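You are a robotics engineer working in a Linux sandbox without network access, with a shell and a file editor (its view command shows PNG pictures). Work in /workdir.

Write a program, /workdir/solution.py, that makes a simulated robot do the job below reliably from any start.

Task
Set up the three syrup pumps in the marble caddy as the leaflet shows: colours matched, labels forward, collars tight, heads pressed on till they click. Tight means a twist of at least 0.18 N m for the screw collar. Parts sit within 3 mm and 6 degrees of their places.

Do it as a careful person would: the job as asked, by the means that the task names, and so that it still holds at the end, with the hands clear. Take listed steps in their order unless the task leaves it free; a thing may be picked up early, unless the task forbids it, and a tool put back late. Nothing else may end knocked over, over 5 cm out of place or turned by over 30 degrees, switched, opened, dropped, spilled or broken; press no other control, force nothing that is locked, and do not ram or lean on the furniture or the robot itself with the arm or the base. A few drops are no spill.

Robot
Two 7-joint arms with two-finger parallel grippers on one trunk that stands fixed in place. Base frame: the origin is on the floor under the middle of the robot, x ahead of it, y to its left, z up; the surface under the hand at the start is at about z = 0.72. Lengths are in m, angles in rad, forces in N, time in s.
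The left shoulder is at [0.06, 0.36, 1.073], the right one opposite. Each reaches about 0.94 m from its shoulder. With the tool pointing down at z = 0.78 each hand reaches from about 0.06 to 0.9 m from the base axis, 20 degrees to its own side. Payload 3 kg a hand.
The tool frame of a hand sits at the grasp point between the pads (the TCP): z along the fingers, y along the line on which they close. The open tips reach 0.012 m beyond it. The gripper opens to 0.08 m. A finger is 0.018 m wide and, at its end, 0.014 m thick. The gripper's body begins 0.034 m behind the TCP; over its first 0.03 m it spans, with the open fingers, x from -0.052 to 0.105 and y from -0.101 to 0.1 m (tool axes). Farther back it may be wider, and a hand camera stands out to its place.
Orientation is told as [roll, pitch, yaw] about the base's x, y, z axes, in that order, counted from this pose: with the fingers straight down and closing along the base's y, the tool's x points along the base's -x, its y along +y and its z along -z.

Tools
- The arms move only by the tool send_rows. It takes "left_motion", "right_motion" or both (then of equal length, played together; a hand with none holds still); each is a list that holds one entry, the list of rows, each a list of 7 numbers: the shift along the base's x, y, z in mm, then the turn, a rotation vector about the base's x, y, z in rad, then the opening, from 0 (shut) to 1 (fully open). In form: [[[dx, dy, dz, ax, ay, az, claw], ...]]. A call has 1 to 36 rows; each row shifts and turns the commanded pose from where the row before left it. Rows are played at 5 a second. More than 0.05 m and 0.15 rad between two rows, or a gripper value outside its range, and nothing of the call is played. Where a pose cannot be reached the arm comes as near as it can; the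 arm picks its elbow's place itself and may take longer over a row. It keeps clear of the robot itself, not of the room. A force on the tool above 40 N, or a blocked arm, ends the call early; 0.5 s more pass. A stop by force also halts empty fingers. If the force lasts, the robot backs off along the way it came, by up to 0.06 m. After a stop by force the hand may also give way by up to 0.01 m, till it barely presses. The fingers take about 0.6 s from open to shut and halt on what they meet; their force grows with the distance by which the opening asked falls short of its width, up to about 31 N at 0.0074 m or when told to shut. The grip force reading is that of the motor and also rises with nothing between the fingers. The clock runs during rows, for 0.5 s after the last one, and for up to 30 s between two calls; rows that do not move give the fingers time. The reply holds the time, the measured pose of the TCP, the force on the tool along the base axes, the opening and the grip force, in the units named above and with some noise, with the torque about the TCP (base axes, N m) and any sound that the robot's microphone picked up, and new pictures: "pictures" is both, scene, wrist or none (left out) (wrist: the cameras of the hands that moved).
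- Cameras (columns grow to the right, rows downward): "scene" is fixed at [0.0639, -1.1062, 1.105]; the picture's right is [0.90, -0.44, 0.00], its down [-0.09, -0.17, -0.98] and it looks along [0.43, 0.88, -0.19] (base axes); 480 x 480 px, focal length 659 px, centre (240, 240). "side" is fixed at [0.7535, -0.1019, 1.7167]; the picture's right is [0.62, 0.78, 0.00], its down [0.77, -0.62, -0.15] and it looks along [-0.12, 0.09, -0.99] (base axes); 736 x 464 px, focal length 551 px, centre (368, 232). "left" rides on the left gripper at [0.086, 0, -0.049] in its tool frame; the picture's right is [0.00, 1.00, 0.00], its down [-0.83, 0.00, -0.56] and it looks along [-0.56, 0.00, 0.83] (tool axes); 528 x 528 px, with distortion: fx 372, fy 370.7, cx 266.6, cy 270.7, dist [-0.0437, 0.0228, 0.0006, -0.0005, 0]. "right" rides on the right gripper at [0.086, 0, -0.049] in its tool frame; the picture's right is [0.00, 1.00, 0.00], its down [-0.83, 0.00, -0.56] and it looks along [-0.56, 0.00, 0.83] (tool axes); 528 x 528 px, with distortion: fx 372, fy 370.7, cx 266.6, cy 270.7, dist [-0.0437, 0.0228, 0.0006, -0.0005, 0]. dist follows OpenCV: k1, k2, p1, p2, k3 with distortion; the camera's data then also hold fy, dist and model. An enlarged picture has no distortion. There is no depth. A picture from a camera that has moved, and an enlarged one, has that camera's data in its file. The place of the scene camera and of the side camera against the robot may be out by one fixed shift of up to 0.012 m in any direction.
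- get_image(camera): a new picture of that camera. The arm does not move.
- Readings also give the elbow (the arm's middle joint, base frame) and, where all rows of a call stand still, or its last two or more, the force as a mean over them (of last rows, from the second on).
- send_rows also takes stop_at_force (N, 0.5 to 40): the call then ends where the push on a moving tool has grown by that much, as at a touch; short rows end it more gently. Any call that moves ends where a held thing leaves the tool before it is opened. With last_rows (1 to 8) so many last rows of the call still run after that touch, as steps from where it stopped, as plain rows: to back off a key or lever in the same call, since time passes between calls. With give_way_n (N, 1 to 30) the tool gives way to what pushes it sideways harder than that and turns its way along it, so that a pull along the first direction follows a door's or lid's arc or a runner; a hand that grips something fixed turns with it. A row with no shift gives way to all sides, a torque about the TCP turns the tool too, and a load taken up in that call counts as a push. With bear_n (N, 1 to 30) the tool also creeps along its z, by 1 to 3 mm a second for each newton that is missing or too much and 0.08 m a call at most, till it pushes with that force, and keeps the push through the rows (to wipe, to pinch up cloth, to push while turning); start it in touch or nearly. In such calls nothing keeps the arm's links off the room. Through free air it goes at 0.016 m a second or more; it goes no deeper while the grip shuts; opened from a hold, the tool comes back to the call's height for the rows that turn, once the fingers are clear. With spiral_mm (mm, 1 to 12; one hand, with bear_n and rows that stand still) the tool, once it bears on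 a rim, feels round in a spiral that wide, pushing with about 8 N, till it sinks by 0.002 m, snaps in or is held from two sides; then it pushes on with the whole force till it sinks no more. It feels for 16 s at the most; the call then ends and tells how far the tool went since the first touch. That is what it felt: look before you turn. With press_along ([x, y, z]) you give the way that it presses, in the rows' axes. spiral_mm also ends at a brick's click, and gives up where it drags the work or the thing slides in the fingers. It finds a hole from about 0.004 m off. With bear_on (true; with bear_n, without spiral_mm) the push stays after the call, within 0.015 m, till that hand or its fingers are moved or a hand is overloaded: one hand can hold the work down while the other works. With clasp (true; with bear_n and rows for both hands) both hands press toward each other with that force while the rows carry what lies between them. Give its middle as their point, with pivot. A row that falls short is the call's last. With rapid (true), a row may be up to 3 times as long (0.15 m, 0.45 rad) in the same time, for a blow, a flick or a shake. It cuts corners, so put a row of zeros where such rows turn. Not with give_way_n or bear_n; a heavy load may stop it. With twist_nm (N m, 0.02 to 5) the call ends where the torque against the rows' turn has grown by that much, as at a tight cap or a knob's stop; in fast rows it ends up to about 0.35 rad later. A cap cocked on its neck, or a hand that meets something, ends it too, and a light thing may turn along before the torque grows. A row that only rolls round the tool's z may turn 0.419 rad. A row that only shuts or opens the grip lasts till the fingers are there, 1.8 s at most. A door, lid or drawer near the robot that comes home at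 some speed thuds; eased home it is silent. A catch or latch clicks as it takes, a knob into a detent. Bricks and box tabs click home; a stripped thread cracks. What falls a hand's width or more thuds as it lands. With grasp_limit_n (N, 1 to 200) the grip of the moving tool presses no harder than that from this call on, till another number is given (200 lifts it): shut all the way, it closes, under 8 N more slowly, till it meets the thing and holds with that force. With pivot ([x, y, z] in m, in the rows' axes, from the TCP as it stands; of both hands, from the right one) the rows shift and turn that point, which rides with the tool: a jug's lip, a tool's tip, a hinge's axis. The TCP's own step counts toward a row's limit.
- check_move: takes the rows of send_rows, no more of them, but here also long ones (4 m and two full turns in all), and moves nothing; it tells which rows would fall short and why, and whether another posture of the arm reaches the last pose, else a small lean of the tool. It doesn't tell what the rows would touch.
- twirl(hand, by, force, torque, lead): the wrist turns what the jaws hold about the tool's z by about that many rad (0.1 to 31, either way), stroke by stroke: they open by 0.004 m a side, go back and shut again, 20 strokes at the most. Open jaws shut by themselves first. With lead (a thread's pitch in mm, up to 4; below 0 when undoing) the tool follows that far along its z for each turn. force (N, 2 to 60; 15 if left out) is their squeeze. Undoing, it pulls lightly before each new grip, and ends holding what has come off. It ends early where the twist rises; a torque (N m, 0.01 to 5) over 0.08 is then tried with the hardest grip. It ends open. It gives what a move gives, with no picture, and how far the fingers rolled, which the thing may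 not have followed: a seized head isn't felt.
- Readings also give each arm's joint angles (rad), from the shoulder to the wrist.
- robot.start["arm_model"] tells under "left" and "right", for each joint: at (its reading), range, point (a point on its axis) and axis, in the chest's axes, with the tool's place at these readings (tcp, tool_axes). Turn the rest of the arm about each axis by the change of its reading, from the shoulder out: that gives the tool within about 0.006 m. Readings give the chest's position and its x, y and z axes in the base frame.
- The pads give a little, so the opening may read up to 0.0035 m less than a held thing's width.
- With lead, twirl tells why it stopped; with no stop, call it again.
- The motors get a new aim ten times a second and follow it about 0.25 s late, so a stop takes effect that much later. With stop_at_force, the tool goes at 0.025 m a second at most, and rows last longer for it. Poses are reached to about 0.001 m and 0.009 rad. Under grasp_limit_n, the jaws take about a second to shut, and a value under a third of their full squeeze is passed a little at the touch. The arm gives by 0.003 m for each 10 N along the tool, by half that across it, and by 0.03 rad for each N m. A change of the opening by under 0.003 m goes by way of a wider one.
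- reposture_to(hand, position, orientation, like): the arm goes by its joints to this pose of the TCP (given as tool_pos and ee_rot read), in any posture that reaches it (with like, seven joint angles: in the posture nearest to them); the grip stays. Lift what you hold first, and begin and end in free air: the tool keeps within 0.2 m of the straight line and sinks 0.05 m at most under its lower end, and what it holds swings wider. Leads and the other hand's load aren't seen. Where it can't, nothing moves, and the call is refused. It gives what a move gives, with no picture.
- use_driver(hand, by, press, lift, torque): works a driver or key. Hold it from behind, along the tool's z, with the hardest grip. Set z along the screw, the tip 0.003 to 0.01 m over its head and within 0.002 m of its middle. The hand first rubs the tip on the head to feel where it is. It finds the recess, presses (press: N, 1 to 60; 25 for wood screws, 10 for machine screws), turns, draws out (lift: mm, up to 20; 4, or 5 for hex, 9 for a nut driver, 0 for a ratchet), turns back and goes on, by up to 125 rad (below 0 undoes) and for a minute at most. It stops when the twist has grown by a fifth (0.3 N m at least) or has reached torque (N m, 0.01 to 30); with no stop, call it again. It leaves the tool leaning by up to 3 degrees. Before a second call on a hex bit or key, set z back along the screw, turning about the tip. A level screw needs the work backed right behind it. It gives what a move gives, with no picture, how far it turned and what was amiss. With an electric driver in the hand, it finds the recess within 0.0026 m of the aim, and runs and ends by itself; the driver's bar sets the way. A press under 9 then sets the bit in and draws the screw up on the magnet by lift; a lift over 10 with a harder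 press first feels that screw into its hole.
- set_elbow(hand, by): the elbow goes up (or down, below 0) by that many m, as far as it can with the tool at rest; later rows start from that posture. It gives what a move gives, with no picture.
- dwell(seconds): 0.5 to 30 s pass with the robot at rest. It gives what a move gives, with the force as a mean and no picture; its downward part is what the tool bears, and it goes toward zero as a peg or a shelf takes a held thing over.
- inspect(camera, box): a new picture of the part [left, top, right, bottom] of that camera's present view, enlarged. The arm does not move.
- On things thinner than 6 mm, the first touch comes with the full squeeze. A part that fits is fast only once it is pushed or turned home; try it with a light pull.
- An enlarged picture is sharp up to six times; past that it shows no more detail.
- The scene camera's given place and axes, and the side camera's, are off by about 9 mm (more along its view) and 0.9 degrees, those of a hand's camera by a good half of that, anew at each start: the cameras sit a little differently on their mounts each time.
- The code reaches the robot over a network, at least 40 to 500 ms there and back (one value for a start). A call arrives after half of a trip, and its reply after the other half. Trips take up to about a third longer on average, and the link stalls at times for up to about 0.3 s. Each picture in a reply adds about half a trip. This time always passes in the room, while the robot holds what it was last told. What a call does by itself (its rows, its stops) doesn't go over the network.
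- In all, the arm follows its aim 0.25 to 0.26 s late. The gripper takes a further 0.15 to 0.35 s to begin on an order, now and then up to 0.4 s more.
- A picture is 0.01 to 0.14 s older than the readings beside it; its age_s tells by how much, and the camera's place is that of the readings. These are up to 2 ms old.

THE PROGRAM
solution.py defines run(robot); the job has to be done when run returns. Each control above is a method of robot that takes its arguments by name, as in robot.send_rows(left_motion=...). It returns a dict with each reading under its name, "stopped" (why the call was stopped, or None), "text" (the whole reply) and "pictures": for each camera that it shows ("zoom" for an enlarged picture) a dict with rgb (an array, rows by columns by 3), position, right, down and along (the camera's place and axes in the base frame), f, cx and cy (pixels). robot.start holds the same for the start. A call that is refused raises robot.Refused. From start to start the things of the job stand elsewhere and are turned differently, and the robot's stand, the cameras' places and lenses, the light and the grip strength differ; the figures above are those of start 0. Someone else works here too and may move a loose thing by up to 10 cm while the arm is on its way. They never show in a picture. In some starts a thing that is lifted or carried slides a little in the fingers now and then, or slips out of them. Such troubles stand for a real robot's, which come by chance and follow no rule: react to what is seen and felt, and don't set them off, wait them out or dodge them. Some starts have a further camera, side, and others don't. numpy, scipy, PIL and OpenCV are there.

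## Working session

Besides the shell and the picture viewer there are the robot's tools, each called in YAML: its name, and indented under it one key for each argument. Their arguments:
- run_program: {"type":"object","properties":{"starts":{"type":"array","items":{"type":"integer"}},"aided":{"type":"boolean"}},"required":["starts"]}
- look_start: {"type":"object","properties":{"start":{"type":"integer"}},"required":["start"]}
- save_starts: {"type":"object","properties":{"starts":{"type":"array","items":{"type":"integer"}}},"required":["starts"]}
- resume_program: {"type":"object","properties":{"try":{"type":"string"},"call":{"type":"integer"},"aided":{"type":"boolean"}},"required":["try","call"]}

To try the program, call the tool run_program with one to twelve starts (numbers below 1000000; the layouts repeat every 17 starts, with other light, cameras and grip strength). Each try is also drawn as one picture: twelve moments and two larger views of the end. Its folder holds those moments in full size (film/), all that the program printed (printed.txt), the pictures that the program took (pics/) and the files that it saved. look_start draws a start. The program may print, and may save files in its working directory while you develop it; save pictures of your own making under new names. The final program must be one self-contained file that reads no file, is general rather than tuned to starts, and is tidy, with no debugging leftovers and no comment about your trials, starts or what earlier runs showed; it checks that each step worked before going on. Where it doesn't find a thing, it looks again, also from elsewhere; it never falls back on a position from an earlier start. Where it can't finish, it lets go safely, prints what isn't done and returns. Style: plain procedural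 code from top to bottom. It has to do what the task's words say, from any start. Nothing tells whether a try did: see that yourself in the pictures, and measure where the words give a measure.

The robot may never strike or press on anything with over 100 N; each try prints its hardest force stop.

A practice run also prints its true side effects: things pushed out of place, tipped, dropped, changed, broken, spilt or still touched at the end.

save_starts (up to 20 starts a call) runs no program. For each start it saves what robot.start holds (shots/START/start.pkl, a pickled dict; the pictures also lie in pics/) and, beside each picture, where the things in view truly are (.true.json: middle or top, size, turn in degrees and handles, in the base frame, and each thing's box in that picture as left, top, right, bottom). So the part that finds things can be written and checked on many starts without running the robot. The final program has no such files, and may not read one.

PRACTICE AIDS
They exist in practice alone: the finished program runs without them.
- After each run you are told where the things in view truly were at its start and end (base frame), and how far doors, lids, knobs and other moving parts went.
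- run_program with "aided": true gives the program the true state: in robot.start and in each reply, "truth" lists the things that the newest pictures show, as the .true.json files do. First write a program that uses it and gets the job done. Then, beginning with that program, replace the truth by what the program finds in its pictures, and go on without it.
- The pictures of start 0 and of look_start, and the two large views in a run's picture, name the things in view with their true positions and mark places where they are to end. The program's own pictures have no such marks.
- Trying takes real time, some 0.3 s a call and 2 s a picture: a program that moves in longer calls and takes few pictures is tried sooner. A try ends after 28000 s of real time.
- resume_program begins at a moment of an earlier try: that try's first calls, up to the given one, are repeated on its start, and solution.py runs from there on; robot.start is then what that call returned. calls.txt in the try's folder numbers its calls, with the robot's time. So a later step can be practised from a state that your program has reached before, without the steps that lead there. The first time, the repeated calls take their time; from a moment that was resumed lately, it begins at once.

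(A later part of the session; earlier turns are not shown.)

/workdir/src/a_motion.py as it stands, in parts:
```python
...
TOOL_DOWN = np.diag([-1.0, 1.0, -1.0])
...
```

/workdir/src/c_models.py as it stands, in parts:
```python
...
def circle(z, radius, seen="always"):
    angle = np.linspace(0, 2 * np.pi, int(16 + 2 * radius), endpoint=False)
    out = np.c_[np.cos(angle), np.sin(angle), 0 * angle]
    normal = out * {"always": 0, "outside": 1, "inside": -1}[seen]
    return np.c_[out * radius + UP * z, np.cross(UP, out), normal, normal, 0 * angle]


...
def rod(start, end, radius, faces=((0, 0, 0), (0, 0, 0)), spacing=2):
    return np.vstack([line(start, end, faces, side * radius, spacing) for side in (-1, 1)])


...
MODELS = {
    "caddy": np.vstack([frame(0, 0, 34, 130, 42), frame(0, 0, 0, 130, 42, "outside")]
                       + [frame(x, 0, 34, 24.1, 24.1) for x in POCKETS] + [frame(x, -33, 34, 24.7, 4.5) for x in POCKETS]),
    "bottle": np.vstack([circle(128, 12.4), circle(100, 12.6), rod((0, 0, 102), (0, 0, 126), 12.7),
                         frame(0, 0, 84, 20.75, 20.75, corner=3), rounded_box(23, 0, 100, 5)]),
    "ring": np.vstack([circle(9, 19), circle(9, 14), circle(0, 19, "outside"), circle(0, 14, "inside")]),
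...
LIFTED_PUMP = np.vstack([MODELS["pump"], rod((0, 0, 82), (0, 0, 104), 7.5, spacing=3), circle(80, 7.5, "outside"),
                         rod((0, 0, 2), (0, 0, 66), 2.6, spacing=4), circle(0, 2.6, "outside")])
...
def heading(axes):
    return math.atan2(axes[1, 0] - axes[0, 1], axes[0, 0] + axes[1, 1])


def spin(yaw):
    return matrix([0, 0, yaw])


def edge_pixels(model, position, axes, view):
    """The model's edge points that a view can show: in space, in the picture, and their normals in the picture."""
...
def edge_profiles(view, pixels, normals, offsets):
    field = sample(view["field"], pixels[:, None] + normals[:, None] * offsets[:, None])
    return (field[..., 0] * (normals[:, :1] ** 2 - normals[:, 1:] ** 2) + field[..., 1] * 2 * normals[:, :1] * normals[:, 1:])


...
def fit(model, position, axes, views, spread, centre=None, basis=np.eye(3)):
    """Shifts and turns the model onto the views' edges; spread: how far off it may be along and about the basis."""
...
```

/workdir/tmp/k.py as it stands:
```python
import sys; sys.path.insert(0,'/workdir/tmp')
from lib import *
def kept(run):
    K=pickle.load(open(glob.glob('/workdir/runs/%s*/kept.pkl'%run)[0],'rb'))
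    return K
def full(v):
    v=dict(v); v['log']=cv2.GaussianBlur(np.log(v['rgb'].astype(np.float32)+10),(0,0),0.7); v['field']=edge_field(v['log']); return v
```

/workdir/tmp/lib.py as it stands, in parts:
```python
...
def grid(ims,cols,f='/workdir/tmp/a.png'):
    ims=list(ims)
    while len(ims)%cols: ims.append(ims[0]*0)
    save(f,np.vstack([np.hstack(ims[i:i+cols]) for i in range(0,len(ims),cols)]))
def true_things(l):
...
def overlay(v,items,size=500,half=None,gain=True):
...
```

```bash
cd /workdir && grep -n "hold\|confirm" runs/018_start0/out.txt | grep -o "\(hold\|confirm [a-z]* [a-z]* [a-z]*\).*#[0-9]*" | awk '{print $1,$2,$3,$4,$NF}' | tr '\n' ';' | cut -c1-6000
```

```text
confirm the vanilla bottle #0;confirm the vanilla bottle #1;hold 0.80 0.86 [ #2;confirm a caddy 1.18 #3;hold 0.79 0.82 [-0.034 #4;confirm a caddy 1.21 #5;confirm the vanilla bottle #6;confirm the caramel bottle #7;confirm the caramel bottle #8;hold 0.90 0.92 [ #9;confirm a caddy 1.21 #10;hold 0.93 0.96 [-0.369 #11;confirm a caddy 1.38 #12;hold 0.99 0.99 [-0.1 #13;confirm a caddy 1.31 #14;confirm the caramel bottle #15;confirm the chocolate bottle #16;confirm the chocolate bottle #17;hold 0.84 0.87 [ #18;confirm a caddy 1.17 #19;hold 0.80 0.90 [-0.234 #20;confirm a caddy 1.35 #21;confirm the chocolate bottle #22;confirm the chocolate ring #23;confirm the chocolate ring #24;hold 0.98 1.04 [0.139 #25;confirm the chocolate bottle #26;hold 1.00 1.10 [ #27;confirm the chocolate bottle #28;confirm the chocolate ring #29;confirm the caramel ring #30;confirm the caramel ring #31;hold 1.10 1.19 [ #32;confirm the caramel bottle #33;hold 1.14 1.26 [-0.683 #34;confirm the caramel bottle #35;confirm the caramel ring #36;confirm the vanilla ring #37;confirm the vanilla ring #38;hold 1.14 1.21 [ #39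;confirm the vanilla bottle #40;hold 1.14 1.20 [-0.026 #41;confirm the vanilla bottle #42;confirm the vanilla ring #43;confirm a pump 1.06 #44;confirm a pump 0.98 #45;hold 0.81 0.78 [ #46;confirm the vanilla bottle #47;hold 0.82 0.84 [-0.269 #48;confirm the vanilla bottle #49;confirm the vanilla pump #50;confirm a pump 1.06 #51;confirm a pump 1.10 #52;hold 0.72 0.83 [ #53;confirm the caramel bottle #54;hold 0.70 0.75 [ #55;confirm the caramel bottle #56;confirm the caramel pump #57;confirm a pump 1.05 #58;confirm a pump 1.07 #59;hold 0.64 0.76 [ #60;confirm the chocolate bottle #61;hold 0.66 0.62 [ #62;confirm the chocolate bottle #63;confirm the chocolate pump #64;confirm a collar 1.25 #65;confirm a collar 1.24 #66;hold 0.98 1.26 [-0.098 #67;confirm the vanilla pump #68;hold 1.17 1.18 [-0.143 #69;confirm the vanilla pump #70;hold 0.66 0.92 [ #71;confirm the vanilla pump #72;hold 1.27 1.24 [ #73;confirm a collar 1.22 #74;confirm a collar 1.21 #75;confirm a collar 1.24 #76;hold 0.97 1.25 [-0.254 #77;confirm the vanilla pump #78;hold 1.16 1.18 [ #79;confirm the vanilla pump #80;hold 0.86 0.91 [ #81;confirm the vanilla pump #82;hold 1.28 1.26 [-0.086 #83;confirm a collar 1.23 #84;confirm a collar 1.29 #85;confirm a collar 1.25 #86;hold 1.00 1.25 [-0.154 #87;confirm the vanilla pump #88;hold 1.18 1.19 [-0.155 #89;confirm the vanilla pump #90;confirm the vanilla collar #91;confirm the vanilla collar #92;confirm the vanilla collar #93;confirm a collar 1.35 #94;confirm a collar 1.22 #95;hold 1.06 1.30 [ #96;confirm the caramel pump #97;hold 1.19 1.20 [-0.365 #98;confirm the caramel pump #99;confirm the caramel collar #100;confirm the caramel collar #101;confirm the caramel collar #102;confirm a collar 1.39 #103;confirm a collar 1.35 #104;hold 0.92 1.13 [-0.593 #105;confirm the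 chocolate pump #106;hold 1.24 1.22 [ #107;confirm the chocolate pump #108;confirm the chocolate collar #109;confirm the chocolate collar #110;confirm the chocolate collar #111;confirm a head 1.20 #112;confirm a head 1.29 #113;hold 0.99 1.01 [-1.152 #114;confirm the caramel collar #115;hold 1.01 1.04 [ #116;confirm the caramel collar #117;confirm the caramel head #118;confirm a head 1.19 #119;confirm a head 1.19 #120;hold 1.17 1.14 [ #121;confirm the chocolate collar #122;hold 1.14 1.13 [-0.124 #123;confirm the chocolate collar #124;confirm the chocolate head #125;confirm a head 1.09 #126;confirm a head 1.13 #127;hold 0.83 0.89 [-0.096 #128;confirm the vanilla collar #129;hold 0.92 0.99 [-0.212 #130;confirm the vanilla collar #131;confirm the vanilla head #132;
```

```bash
cd /workdir && cat > tmp/t19.py <<'E'
from k import *
K=kept('018')
ims=[]
for i in (2,9,25,32,46,53,114,128):
    kind,p,R,v=K[i]; v=full(v)
    pt,ax=v['tool']
    yaw=heading(ax@TOOL_DOWN)
    M=LIFTED_PUMP if kind=='pump' else MODELS[kind]
    p2,R2,s=fit(M,p,R,[v],[0.003,0.0005,0.005,0,0.12,0],pt,spin(yaw))
    print(kind,(p-pt)@spin(yaw)*1000,(p2-pt)@spin(yaw)*1000,s, (v['p']-pt)@spin(yaw)*1000)
    ims.append(overlay(v,[(M,p,R),(M,p2,R2)],size=500))
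grid(ims,4)
E
cd tmp && python t19.py
```

```text
bottle [   2.55   -0.14 -117.97] [   4.59   -0.33 -118.28] 0.8359061536325519 [-77.41   1.94  40.82]
bottle [   1.4    -0.33 -118.67] [   1.36   -0.37 -118.79] 0.9104188723277254 [-90.19  -2.24  38.09]
ring [ -0.05   0.05 -14.27] [  1.21  -0.23 -15.17] 1.0533987619246594 [-77.75   1.39  40.43]
ring [  0.94  -0.42 -12.87] [  2.42  -0.34 -13.97] 1.1859846815337365 [-85.82  -2.87  47.08]
pump [   0.87   -0.45 -129.37] [  -7.94   -0.47 -123.93] 0.8021233907665722 [-90.43  -2.85  38.28]
pump [   1.03    0.01 -129.77] [  -5.87    0.05 -125.04] 0.7197945609407868 [-85.65  -2.74  47.27]
head [ -0.98   0.22 -20.57] [ -0.69   0.16 -21.18] 0.965726112439596 [-78.38   1.3   41.08]
head [  0.45   0.63 -21.27] [  1.12   0.66 -21.63] 0.8466939706643203 [-84.39   2.06  24.81]
```

View /workdir/tmp/a.png

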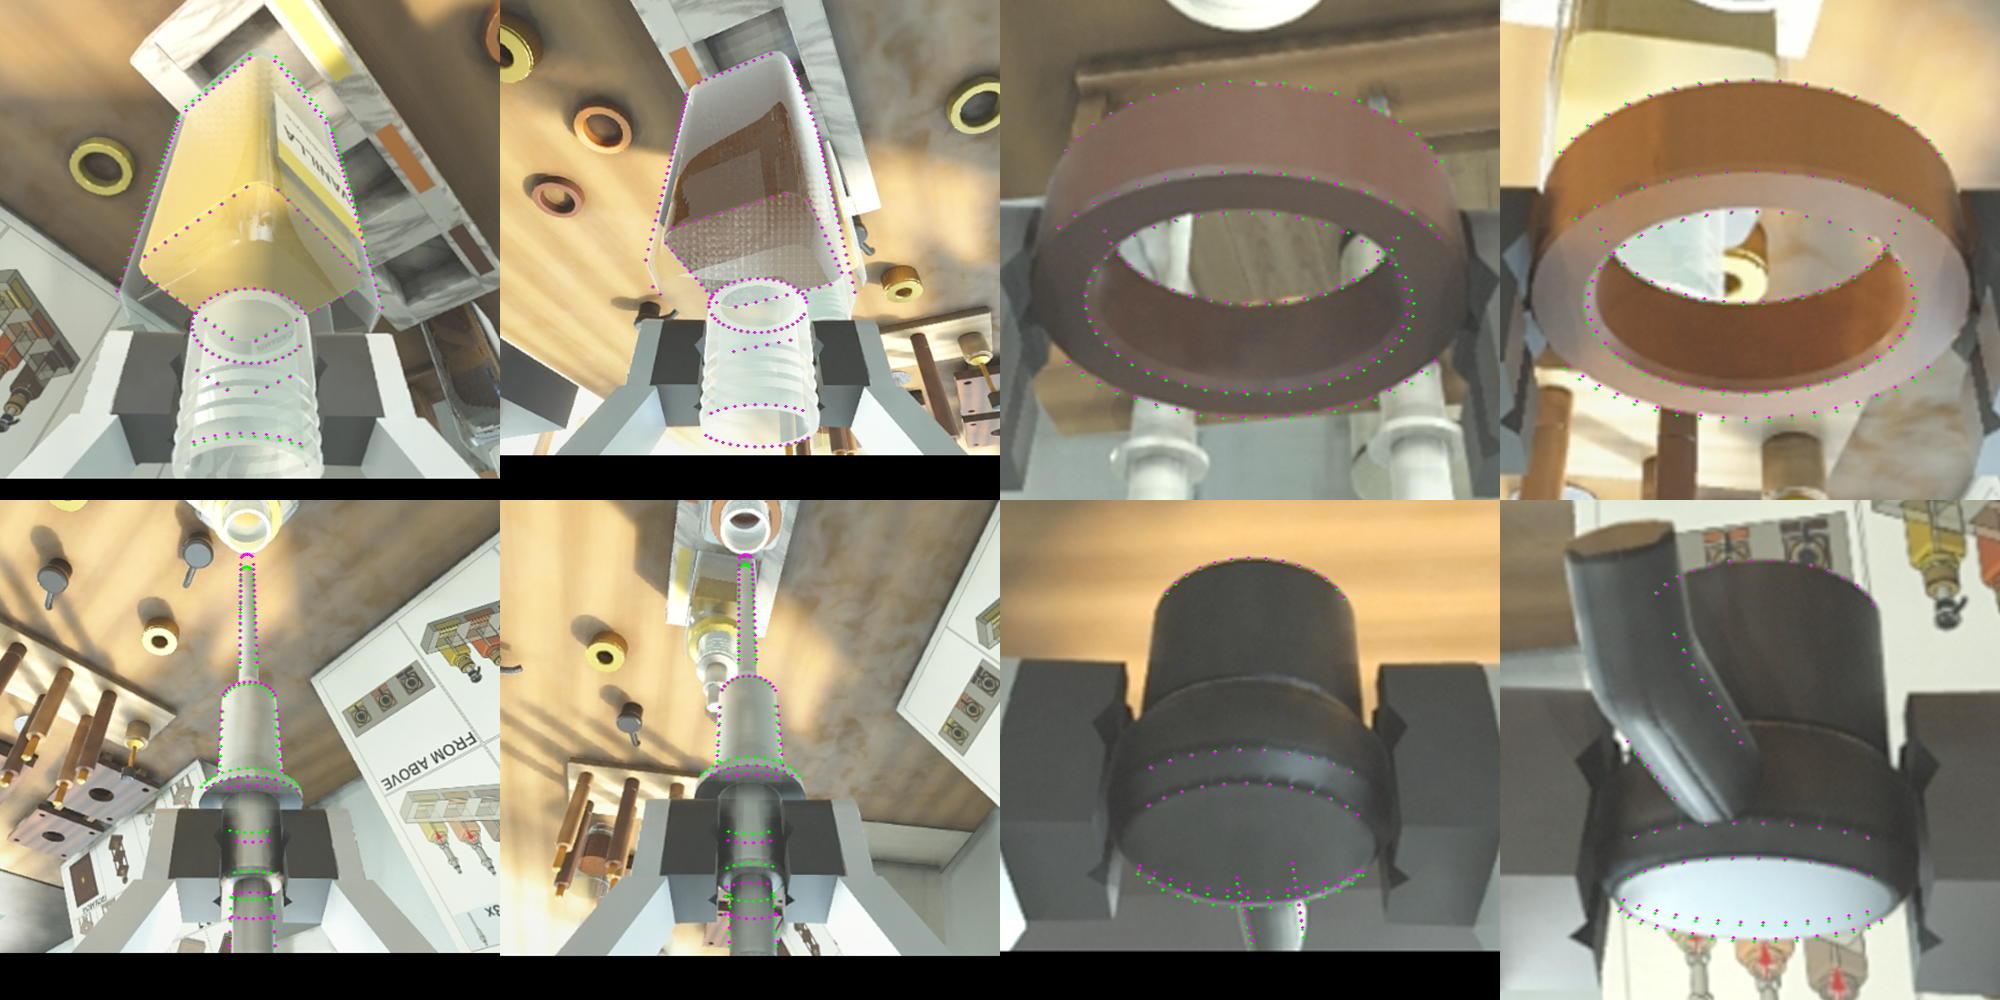

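```bash
cd /workdir && cat > tmp/t20.py <<'E'
from k import *
K=kept('018')
sets={'collar':(67,77,87,96,105),'ring':(25,27,32,34,39,41),'pump':(46,48,53,55,60,62),'bottle':(2,4,9,11,13,18,20),'head':(114,116,121,123,128,130)}
comps={'collar':[(19,17.1,'always'),(19,7.6,'always'),(0,17.5,'outside'),(15.5,17.5,'outside')],
'ring':[(9,19,'always'),(9,14,'always'),(0,19,'outside'),(0,14,'inside')],
'pump':[(146,4,'always'),(132,7,'always'),(114,12.25,'always'),(112,12.25,'outside'),(80,7.5,'outside'),(0,2.6,'outside')],
'bottle':[(128,12.4,'always'),(100,12.6,'always')],
'head':[(24,11,'always'),(22.3,12.9,'always'),(0,10.5,'outside')]}
for kind,idx in sets.items():
    items=[(K[i][1],K[i][2],full(K[i][3])) for i in idx]
    for z,r,seen in comps[kind]:
        ds=np.arange(-2,2.01,0.2)
        def sc(dz,dr):
            M=circle(z+dz,r+dr,seen); t=[]
            for p,R,v in items:
                _,px,n=edge_pixels(M,p,R,v)
                if len(px): t.append(edge_profiles(v,px,n,np.array([0.])).mean())
            return np.mean(t)
        G=np.array([[sc(dz,dr) for dr in ds] for dz in ds])
        i,j=np.unravel_index(G.argmax(),G.shape)
        print(kind,(z,r,seen),'now %.2f best %.2f at dz %.1f dr %.1f | dz only %.1f %.2f | dr only %.1f %.2f'%(G[10,10],G.max(),ds[i],ds[j],ds[G[:,10].argmax()],G[:,10].max(),ds[G[10].argmax()],G[10].max()))
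E
cd tmp && python t20.py
```

```text
collar (19, 17.1, 'always') now 1.34 best 1.38 at dz 0.2 dr -0.0 | dz only 0.2 1.38 | dr only -0.0 1.34
collar (19, 7.6, 'always') now 1.22 best 1.45 at dz -0.2 dr -0.0 | dz only -0.2 1.45 | dr only -0.2 1.22
collar (0, 17.5, 'outside') now -0.04 best 1.30 at dz 1.0 dr -0.6 | dz only 1.6 1.19 | dr only -1.4 1.13
collar (15.5, 17.5, 'outside') now -0.05 best 1.26 at dz 0.6 dr -0.2 | dz only 0.8 1.25 | dr only -1.0 1.18
ring (9, 19, 'always') now 0.78 best 1.40 at dz -0.2 dr -0.4 | dz only -0.6 0.96 | dr only -0.6 1.04
ring (9, 14, 'always') now 1.03 best 1.21 at dz -0.2 dr 0.2 | dz only -0.2 1.17 | dr only -0.0 1.03
ring (0, 19, 'outside') now 1.28 best 1.44 at dz 0.2 dr -0.0 | dz only 0.2 1.44 | dr only -0.2 1.40
ring (0, 14, 'inside') now 1.20 best 1.24 at dz 0.6 dr -0.8 | dz only -0.0 1.20 | dr only -0.0 1.20
pump (146, 4, 'always') now nan best nan at dz -1.4 dr -2.0 | dz only -0.8 nan | dr only -2.0 nan
pump (132, 7, 'always') now -0.24 best 0.27 at dz -0.6 dr -2.0 | dz only 0.4 0.04 | dr only -1.0 0.26
pump (114, 12.25, 'always') now 0.70 best 0.77 at dz -0.6 dr -0.8 | dz only -0.0 0.70 | dr only -0.2 0.70
pump (112, 12.25, 'outside') now 0.82 best 1.54 at dz 1.8 dr -0.4 | dz only 2.0 1.51 | dr only -2.0 0.88
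pump (80, 7.5, 'outside') now 0.47 best 0.82 at dz -0.2 dr 0.4 | dz only -1.0 0.79 | dr only 0.6 0.79
pump (0, 2.6, 'outside') now 0.55 best 0.75 at dz 0.6 dr -0.2 | dz only 1.0 0.70 | dr only -0.4 0.74
bottle (128, 12.4, 'always') now 0.64 best 0.79 at dz 0.4 dr -1.2 | dz only -0.0 0.64 | dr only -0.2 0.74
bottle (100, 12.6, 'always') now 0.91 best 0.91 at dz -0.0 dr -0.0 | dz only -0.0 0.91 | dr only -0.0 0.91
head (24, 11, 'always') now 1.12 best 1.23 at dz -0.2 dr -0.6 | dz only -0.0 1.12 | dr only -0.2 1.20
head (22.3, 12.9, 'always') now 0.78 best 1.17 at dz 1.6 dr -2.0 | dz only -0.0 0.78 | dr only 0.2 0.85
head (0, 10.5, 'outside') now 1.46 best 1.58 at dz 0.4 dr 0.4 | dz only -0.0 1.46 | dr only -0.0 1.46
numpy/_core/fromnumeric.py:3860: RuntimeWarning: Mean of empty slice.
  return _methods._mean(a, axis=axis, dtype=dtype,
numpy/_core/_methods.py:144: RuntimeWarning: invalid value encountered in scalar divide
  ret = ret.dtype.type(ret / rcount)
```

```bash
cd /workdir && cat > tmp/t19.py <<'E'
from k import *
K=kept('018')
ims=[]
for i in (47,49,54,56,68,70,50,97):
    kind,p,R,v=K[i]; v=full(v)
    ims.append(overlay(v,[(MODELS[kind],p,R)],size=500))
grid(ims,4)
E
cd tmp && python t19.py; grep "#47\|#49\|#54\|#56\|#68\|#70\|#50\|#97\|#61\|#63" ../runs/018_start0/out.txt | cut -c1-140
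```

```text
 681  243   confirm the vanilla bottle 0.67 0.67 [ 0.654 -0.141  0.73 ] shift [-0.826 -1.806  0.   ] -0.1 #47
 684  244   confirm the vanilla bottle 0.80 0.68 [ 0.654 -0.142  0.73 ] shift [ 0.261 -0.068  0.   ] 0.2 #49
 723  269   confirm the vanilla pump 0.93 0.93 [ 0.654 -0.141  0.746] shift [-0.778  0.293  0.   ] 0.0 #50
 758  283   confirm the caramel bottle 0.59 0.59 [ 0.654 -0.058  0.73 ] shift [-0.36  -2.421  0.   ] -0.8 #54
 761  284   confirm the caramel bottle 0.71 0.59 [ 0.654 -0.055  0.73 ] shift [0.033 2.642 0.   ] 0.5 #56
 828  320   confirm the chocolate bottle 0.75 0.75 [0.654 0.029 0.73 ] shift [-0.524 -0.899  0.   ] 0.1 #61
 831  321   confirm the chocolate bottle 0.91 0.78 [0.654 0.029 0.73 ] shift [ 0.011 -0.083  0.   ] -0.4 #63
 915  356   confirm the vanilla pump 0.85 0.85 [ 0.654 -0.142  0.746] shift [ 0.789 -0.161  0.   ] 0.0 #68
 918  357   confirm the vanilla pump 0.88 0.82 [ 0.654 -0.142  0.746] shift [-0.204 -0.096  0.   ] 0.0 #70
1747  604   confirm the caramel pump 0.94 0.94 [ 0.654 -0.053  0.746] shift [0.819 2.111 0.   ] 0.0 #97
```

View /workdir/tmp/a.png

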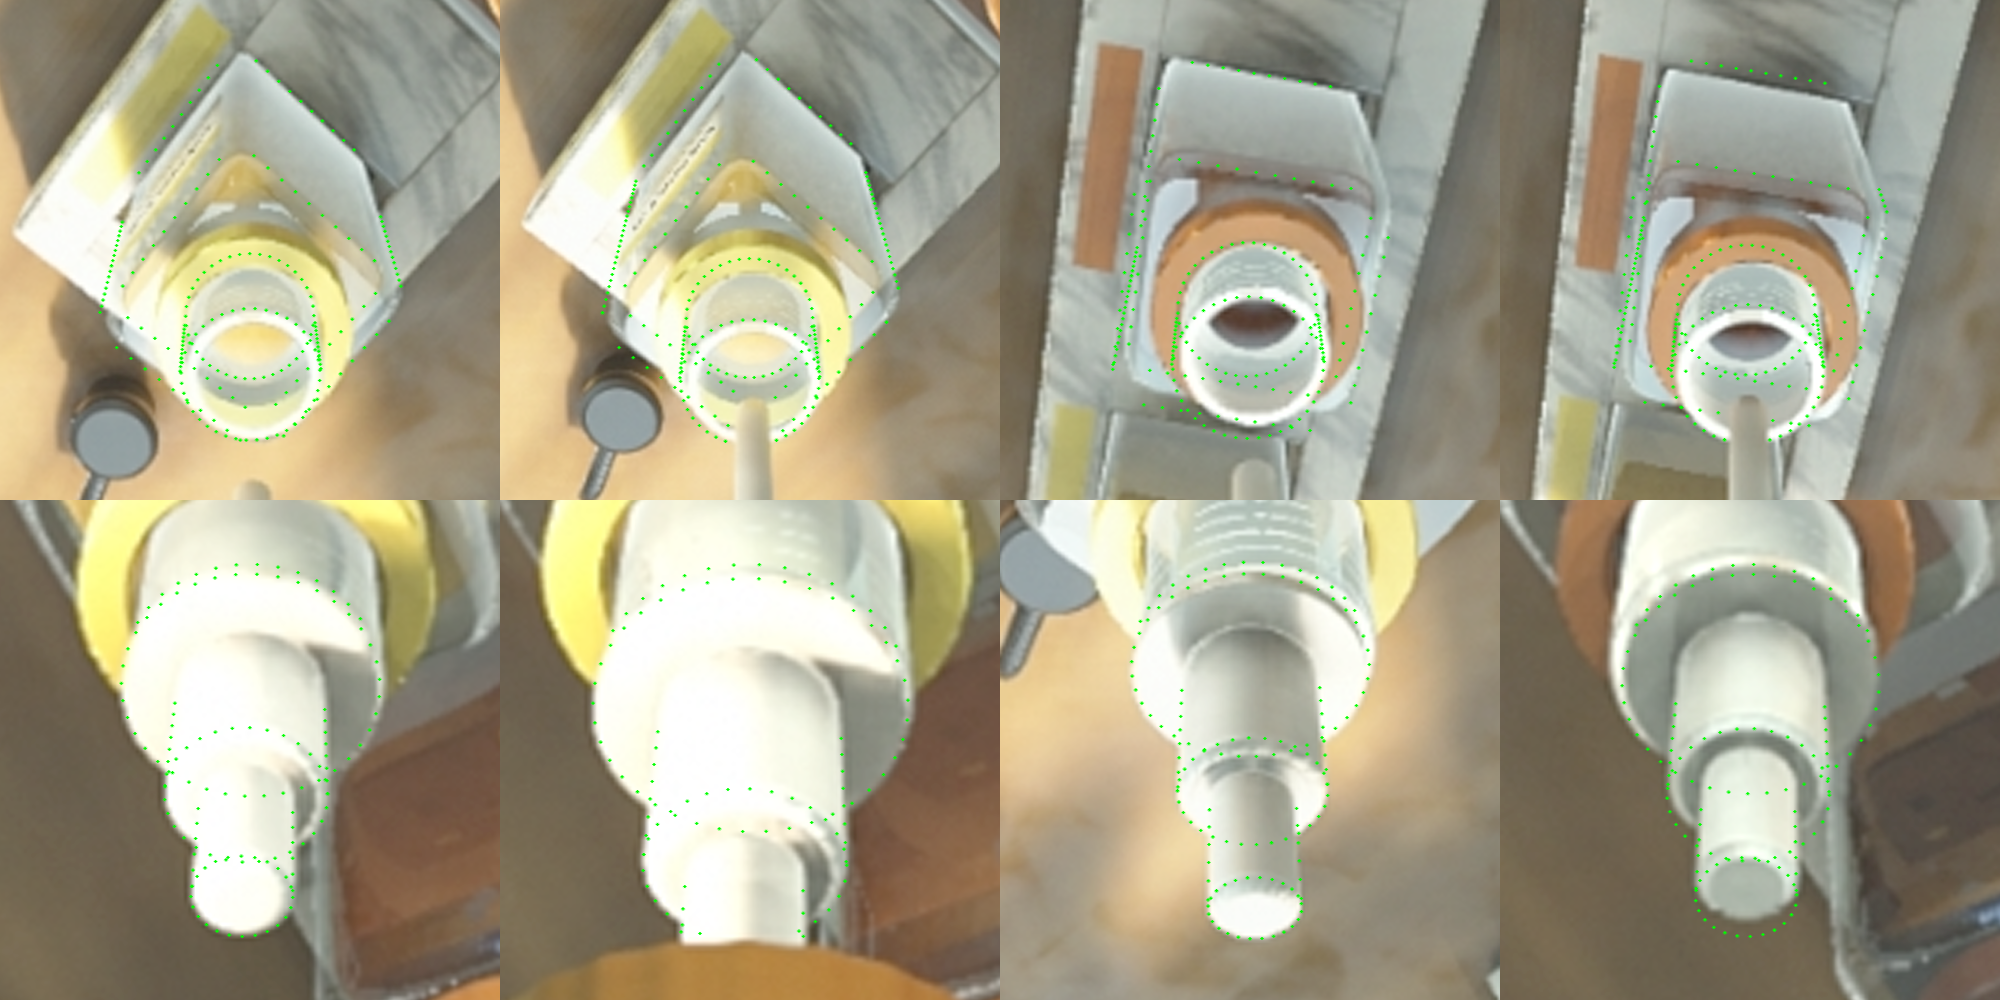

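```bash
cd /workdir && cat > tmp/t21.py <<'E'
from k import *
K=kept('018')
def test(label,M,idx,turn=0,truthxy=None):
    out=[];sc=[]
    for i in idx:
        kind,p,R,v=K[i]; v=FULL.setdefault(i,full(v))
        p2,R2,s=fit(M,p,R,[v],[0.0015,0.0015,0,0,0,turn]); sc.append(s)
        d=(p2-v['p'])[:2]; d/=np.linalg.norm(d)
        t=min(TRUE,key=lambda q:np.linalg.norm(q-p2[:2]))
        out.append(((p2[:2]-t)@d*1000,(p2[:2]-t)@[-d[1],d[0]]*1000))
    out=np.array(out)
    print(label,'score %.3f'%np.mean(sc),'along',out[:,0].round(1),'mean %.2f'%out[:,0].mean(),'across',out[:,1].round(1))
FULL={}
TRUE=[t['p'][:2] for t in true_things(0) if t['kind']=='pump']
print(TRUE)
rack=(44,45,51,52,58,59); on=(50,57,64,68,70,78,80,88,90,97,99,106,108)
test('old',MODELS['pump'],rack); 
def pump(c,near=True,base=True):
    m=[circle(146,4-c),circle(132,7-c),circle(114,12.25-c),rod((0,0,133),(0,0,145),4),rod((0,0,116),(0,0,131),7)]
    if near: m+=[circle(146-c,4,'outside'),circle(132-c,7,'outside'),circle(114-c,12.25,'outside')]
    if base: m+=[circle(132,4,'outside'),circle(114,7,'outside')]
    return np.vstack(m)
for c in (0.3,0.5,0.7,0.9):
    for near,base in ((0,0),(0,1),(1,1)): test('c%.1f %d %d'%(c,near,base),pump(c,near,base),rack)
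TRUE=[np.array([0.6548,-0.140]),np.array([0.6548,-0.055]),np.array([0.6548,0.030])]
test('old',MODELS['pump'],on); 
for c in (0.3,0.5,0.7,0.9):
    for near,base in ((0,0),(0,1),(1,1)): test('c%.1f %d %d'%(c,near,base),pump(c,near,base),on)
E
cd tmp && python t21.py; cat truth.py | head -20; cat ../runs/018_start0/printed.txt
```

```text
[array([0.58, 0.2 ]), array([0.65, 0.2 ]), array([0.71, 0.2 ])]
old score 0.993 along [-0.7 -1.5 -0.7 -1.3 -0.7 -1.4] mean -1.05 across [-0.2 -0.1 -0.3 -0.3 -0.4  0.1]
c0.3 0 0 score 0.949 along [-1.  -1.8 -0.8 -0.7 -0.7 -0.6] mean -0.93 across [-0.3 -0.1 -0.4 -0.2 -0.4  0.1]
c0.3 0 1 score 0.894 along [-0.9 -1.8 -0.6 -0.4 -0.4 -0.5] mean -0.77 across [-0.2 -0.1 -0.3 -0.3 -0.2  0.1]
c0.3 1 1 score 0.845 along [-1.  -1.5 -0.8 -1.3 -0.6 -0. ] mean -0.88 across [-0.3 -0.1 -0.4 -0.3 -0.3  0.1]
c0.5 0 0 score 0.878 along [ 0.2  0.7  0.2  0.3 -0.4  0.4] mean 0.23 across [-0.2 -0.1 -0.3 -0.3 -0.2  0. ]
c0.5 0 1 score 0.864 along [ 0.   0.7 -0.1  0.3 -0.5  0.3] mean 0.12 across [-0.2 -0.2 -0.4 -0.4 -0.2  0.1]
c0.5 1 1 score 0.789 along [-0.   0.4 -0.6 -0.7 -0.5  0.3] mean -0.19 across [-0.2 -0.2 -0.4 -0.2 -0.3  0.1]
c0.7 0 0 score 0.857 along [0.3 0.8 0.2 0.3 0.2 0.4] mean 0.37 across [-0.1 -0.1 -0.4 -0.3 -0.3  0. ]
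c0.7 0 1 score 0.857 along [0.3 0.3 0.1 0.1 0.1 0.1] mean 0.17 across [-0.2 -0.2 -0.4 -0.3 -0.3  0.1]
c0.7 1 1 score 0.787 along [-0.1  0.4 -0.1  0.3  0.   0.3] mean 0.12 across [-0.2 -0.2 -0.4 -0.4 -0.4  0. ]
c0.9 0 0 score 0.822 along [0.5 0.3 0.2 0.3 0.3 0.1] mean 0.28 across [-0.3  0.  -0.4 -0.3 -0.3  0.1]
c0.9 0 1 score 0.815 along [ 0.3  0.1 -0.1  0.1  0.3  0.2] mean 0.15 across [-0.3 -0.  -0.3 -0.3 -0.3  0.1]
c0.9 1 1 score 0.765 along [ 0.3 -0.1 -0.1 -0.2  0.2 -0.1] mean -0.01 across [-0.3  0.1 -0.4 -0.3 -0.4  0.1]
old score 0.858 along [ 0.3 -0.2  1.8 -1.7 -1.2 -2.  -1.2 -1.7 -1.1  1.3  0.5  1.9  2.4] mean -0.07 across [-2.  -1.5 -0.3 -0.3 -0.2  0.2  0.3 -0.3 -0.2  1.7  1.6 -0.7 -0.7]
c0.3 0 0 score 0.862 along [ 0.8 -0.3  1.6 -1.6 -1.7 -1.9 -2.  -1.9 -1.1  0.9  0.5  1.6  2.1] mean -0.24 across [-1.9 -1.7 -0.3 -0.3 -0.3  0.3  0.2 -0.5 -0.2  1.6  1.6 -0.8 -0.8]
c0.3 0 1 score 0.837 along [ 1.1 -0.2  2.1 -1.5 -1.  -1.6 -1.  -1.7 -0.9  0.2  0.3  1.9  2.8] mean 0.03 across [-2.  -1.7 -0.4 -0.4 -0.2  0.2  0.4 -0.5 -0.2  1.6  1.5 -0.7 -0.9]
c0.3 1 1 score 0.767 along [ 1.4  0.2  2.1 -1.5 -1.3 -1.6 -1.3 -1.7 -1.1  0.2  0.3  1.7  2.8] mean 0.01 across [-2.  -1.8 -0.4 -0.4 -0.2  0.3  0.3 -0.5 -0.2  1.6  1.5 -0.7 -0.9]
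c0.5 0 0 score 0.829 along [ 0.8 -0.5  1.4 -1.6 -0.2 -1.5 -0.5 -1.8 -0.1  0.6  1.   1.7  2.9] mean 0.17 across [-1.9 -1.6 -0.3 -0.4 -0.1  0.3  0.4 -0.5 -0.2  1.5  1.5 -1.  -0.8]
c0.5 0 1 score 0.822 along [ 1.  -0.   2.3 -1.3 -1.  -1.4 -0.9 -1.4 -0.6  0.3  0.3  1.8  2.8] mean 0.16 across [-2.  -1.8 -0.3 -0.3 -0.1  0.3  0.4 -0.5 -0.2  1.6  1.5 -0.8 -0.8]
c0.5 1 1 score 0.750 along [ 1.4  0.2  2.3 -1.4 -1.  -1.4 -0.9 -1.4 -0.9  0.6  0.4  2.2  2.7] mean 0.21 across [-2.2 -1.6 -0.3 -0.4 -0.1  0.3  0.3 -0.5 -0.3  1.6  1.6 -0.7 -0.8]
c0.7 0 0 score 0.778 along [ 1.  -0.5  2.3 -0.9 -0.3 -1.1 -0.4 -1.2 -2.3  0.4  0.8  1.6  2.8] mean 0.17 across [-2.  -1.8 -0.2 -0.3 -0.1  0.3  0.4 -0.5 -0.3  1.6  1.5 -1.1 -0.7]
c0.7 0 1 score 0.784 along [ 1.2  0.1  2.5 -0.9 -0.8 -1.1 -0.8 -1.  -0.7  0.3  0.3  2.3  2.9] mean 0.34 across [-2.  -1.7 -0.3 -0.4 -0.1  0.3  0.4 -0.5 -0.2  1.5  1.5 -0.7 -0.8]
c0.7 1 1 score 0.719 along [ 1.6  0.3  2.4 -1.2 -1.  -1.2 -0.9 -1.2 -0.8  0.4  0.3  2.3  2.9] mean 0.30 across [-2.1 -1.7 -0.3 -0.4 -0.2  0.3  0.4 -0.6 -0.2  1.6  1.5 -0.7 -0.7]
c0.9 0 0 score 0.712 along [ 1.3  0.1  2.1 -0.8 -0.4 -1.1 -0.4 -0.9 -2.6  0.5  0.7  2.2  2.7] mean 0.27 across [-1.9 -1.5 -0.3 -0.4 -0.2  0.2  0.4 -0.4 -0.3  1.7  1.5 -0.9 -0.8]
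c0.9 0 1 score 0.736 along [ 1.3  0.2  2.3 -0.9 -0.9 -1.  -0.8 -0.7 -0.7  0.3  0.3  2.4  2.9] mean 0.36 across [-2.  -1.6 -0.4 -0.4 -0.1  0.3  0.3 -0.4 -0.1  1.6  1.5 -0.8 -0.9]
c0.9 1 1 score 0.685 along [ 1.6  0.2  2.3 -1.1 -1.1 -1.1 -1.1 -1.1 -0.7  0.4  0.3  2.4  2.9] mean 0.29 across [-2.2 -1.7 -0.3 -0.4 -0.3  0.2  0.2 -0.5 -0.3  1.6  1.5 -0.8 -0.8]
import json,glob,numpy as np
def truth(s):
    T={}
    for f in glob.glob(f'/workdir/shots/{s%17}/pics/*.true.json'):
        for t in json.load(open(f))['things']:
            T[(t['name'],tuple(t['centre']))]=t
    return [T[k] for k in sorted(T)]
the vanilla pump isn't where it was
the vanilla pump isn't where it was
```

```bash
cd /workdir && cat > tmp/t21.py <<'E'
from k import *
K=kept('018')
def test(label,M,idx,turn=0):
    out=[];sc=[]
    for i in idx:
        kind,p,R,v=K[i]; v=FULL.setdefault(i,full(v))
        p2,R2,s=fit(M,p,R,[v],[0.0015,0.0015,0,0,0,turn]); sc.append(s)
        d=(p2-v['p'])[:2]; d/=np.linalg.norm(d)
        t=min(TRUE,key=lambda q:np.linalg.norm(q-p2[:2]))
        out.append(((p2[:2]-t)@d*1000,(p2[:2]-t)@[-d[1],d[0]]*1000))
    out=np.array(out)
    print(label,'score %.3f'%np.mean(sc),'along',out[:,0].round(1),'mean %.2f'%out[:,0].mean(),'across',out[:,1].round(1))
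def held(label,M,idx,turn=0):
    out=[]
    for i in idx:
        kind,p,R,v=K[i]; v=FULL.setdefault(i,full(v)); pt,ax=v['tool']; yaw=heading(ax@TOOL_DOWN)
        a=fit(M,p,R,[v],[0.0005,0.0005,0,0,0.003,turn/2],pt,spin(yaw)); b=fit(M,p,R,[v],[0.003,0.0005,0.005,0,0.12,4*turn],pt,spin(yaw))
        out.append(np.r_[a[2],b[2],((a[0]-p)@spin(yaw))[0]*1000,((b[0]-p)@spin(yaw))[[0,2]]*1000])
    out=np.array(out); print('   held',label,'firm %.2f loose %.2f'%tuple(out[:,:2].mean(0)),'firm x',out[:,2].round(1),'loose x',out[:,3].round(1),'z',out[:,4].round(1))
FULL={}
TRUE=[t['p'][:2] for t in true_things(0)]
if __name__=='__main__':
  I=(65,66,94,95,103,104); H=(67,77,87,96,105)
  test('collar old',MODELS['collar'],I); held('',MODELS['collar'],H)
  for top,low in ((17.1,(1,16.9)),(16.8,(1,16.9)),(17.1,(0.5,16.5)),(16.5,(1,16.9))):
    M=np.vstack([circle(19,top),circle(18.9,7.6),circle(*low,'outside'),rod((0,0,2),(0,0,16),17.5)])
    test('collar %s %s'%(top,low),M,I); held('',M,H)
  I=(23,24,30,31,37,38); H=(25,32,39,41)
  test('ring old',MODELS['ring'],I); held('',MODELS['ring'],H)
  for a,b,z in ((18.6,14.2,8.8),(18.5,14.3,9),(18.7,14.2,8.8)):
    M=np.vstack([circle(z,a),circle(z,b),circle(0.2,19,'outside'),circle(0,14,'inside')])
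    test('ring %s %s %s'%(a,b,z),M,I); held('',M,H)
  test('head old',MODELS['head'],(112,113,119,120,126,127),0.05); held('',MODELS['head'],(114,121,128),0.02)
  test('bottle old',MODELS['bottle'],(0,1,7,8,16,17),0.05); held('',MODELS['bottle'],(2,9,18),0.02)
  for r in (12.0,12.2,12.4):
    for ri in (10,10.3):
      M=np.vstack([circle(128,r),circle(128,ri),rod((0,0,112),(0,0,126),12.7)])
      test('mouth %s %s'%(r,ri),M,(0,1,7,8,16,17))
E
cd tmp && python t21.py
```

```text
collar old score 1.253 along [ 0.5 -0.1  0.1 -0.9  0.4 -0.3] mean -0.06 across [-0.5 -0.5  0.2  0.4 -0.  -0. ]
   held  firm 0.99 loose 1.24 firm x [ 0.   0.  -0.1 -0.  -0.2] loose x [3.5 3.7 3.2 2.8 4.2] z [-1.6 -1.7 -1.5 -1.2 -2. ]
collar 17.1 (1, 16.9) score 1.298 along [ 0.4 -0.2 -0.1 -0.9  0.  -0.3] mean -0.19 across [-0.6 -0.5  0.3  0.4 -0.   0. ]
   held  firm 1.29 loose 1.28 firm x [ 0.   0.1  0.  -0.1 -0.1] loose x [-0.1  0.2 -0.1 -0.5  0.1] z [ 0.1 -0.1  0.1  0.2 -0.1]
collar 16.8 (1, 16.9) score 1.302 along [ 0.4 -0.4 -0.2 -0.8  0.2 -0.5] mean -0.21 across [-0.5 -0.4  0.2  0.3 -0.  -0. ]
   held  firm 1.26 loose 1.27 firm x [ 0.   0.  -0.1 -0.2 -0.1] loose x [ 0.1  0.2 -0.1 -0.4  0.2] z [-0.   0.1  0.2  0.2 -0.1]
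collar 17.1 (0.5, 16.5) score 1.290 along [ 0.3 -0.1 -0.3 -0.9  0.  -0.4] mean -0.22 across [-0.5 -0.5  0.2  0.4 -0.   0. ]
   held  firm 1.27 loose 1.27 firm x [ 0.1  0.1 -0.2 -0.2 -0.1] loose x [-0.2  0.2 -0.2 -0.6  0.4] z [ 0.1 -0.1  0.   0.3 -0.3]
collar 16.5 (1, 16.9) score 1.246 along [ 0.5 -0.4 -0.4 -0.6 -0.  -0.4] mean -0.21 across [-0.5 -0.4  0.3  0.5 -0.1  0. ]
   held  firm 1.18 loose 1.22 firm x [-0.1  0.  -0.2 -0.2  0. ] loose x [-0.   0.2 -0.1 -0.5 -0.2] z [0.3 0.2 0.2 0.5 0.4]
ring old score 1.110 along [ 0.7  0.8 -0.   0.4  0.1  0.6] mean 0.43 across [-0.3  0.2 -0.3 -0.1  0.7  0.8]
   held  firm 1.08 loose 1.16 firm x [ 0.1  0.1  0.  -0. ] loose x [1.3 1.5 0.4 0.5] z [-0.9 -1.1 -0.4 -0.4]
ring 18.6 14.2 8.8 score 1.081 along [ 0.9  1.3 -0.1  0.7  0.8  1.1] mean 0.79 across [-0.2  0.  -0.3 -0.3  0.9  0.8]
   held  firm 1.20 loose 1.20 firm x [0.  0.  0.1 0.1] loose x [ 0.1  0.  -0.   0.1] z [-0.1 -0.1 -0.  -0.1]
ring 18.5 14.3 9 score 1.060 along [ 0.9  1.1 -0.3  0.3  0.8  1. ] mean 0.65 across [-0.2 -0.  -0.3 -0.2  0.9  0.8]
   held  firm 1.18 loose 1.20 firm x [-0.1 -0.1 -0.  -0.1] loose x [0.5 0.8 0.5 0.5] z [-0.5 -0.7 -0.4 -0.4]
ring 18.7 14.2 8.8 score 1.106 along [ 0.8  1.3 -0.1  0.8  0.4  1.2] mean 0.74 across [-0.3  0.  -0.3 -0.3  0.8  0.9]
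   held  firm 1.20 loose 1.20 firm x [0.  0.  0.1 0.1] loose x [ 0.3  0.  -0.1  0.1] z [-0.1 -0.1  0.1 -0.1]
head old score 1.153 along [ 0.7  1.  -0.1  0.1  0.5  0.6] mean 0.49 across [-0.1  0.4  0.9  0.  -0.7 -0.7]
   held  firm 1.00 loose 1.02 firm x [-0.  0.  0.] loose x [-0.4 -0.4  0.7] z [ 0.3  0.1 -0.4]
bottle old score 1.015 along [-1.2 -1.  -0.1 -0.1  0.   0.1] mean -0.38 across [ 0.6  0.6 -0.6 -0.5  0.8  0.9]
   held  firm 0.85 loose 0.88 firm x [ 0.2 -0.2 -0. ] loose x [ 1.6 -0.2  1.1] z [-0.2 -0.3 -0.9]
mouth 12.0 10 score 0.986 along [-0.9 -0.8  0.1 -0.2  0.3  0.2] mean -0.24 across [ 0.5  0.5 -0.6 -0.6  0.8  0.9]
mouth 12.0 10.3 score 0.983 along [-0.8 -0.9  0.2 -0.3  0.2  0.3] mean -0.20 across [ 0.5  0.5 -0.8 -0.5  0.8  0.9]
mouth 12.2 10 score 0.997 along [-1.1 -0.9  0.1 -0.2  0.1  0.2] mean -0.27 across [ 0.6  0.6 -0.6 -0.7  0.7  0.9]
mouth 12.2 10.3 score 0.990 along [-0.9 -0.9  0.3 -0.3  0.3  0.2] mean -0.19 across [ 0.5  0.5 -0.7 -0.6  0.8  0.9]
mouth 12.4 10 score 0.985 along [-1.  -1.   0.3 -0.2 -0.1  0.1] mean -0.30 across [ 0.6  0.7 -0.6 -0.8  0.7  0.9]
mouth 12.4 10.3 score 0.974 along [-1.  -0.9  0.4 -0.1  0.1  0.3] mean -0.22 across [ 0.5  0.5 -0.6 -0.6  0.8  0.9]
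```

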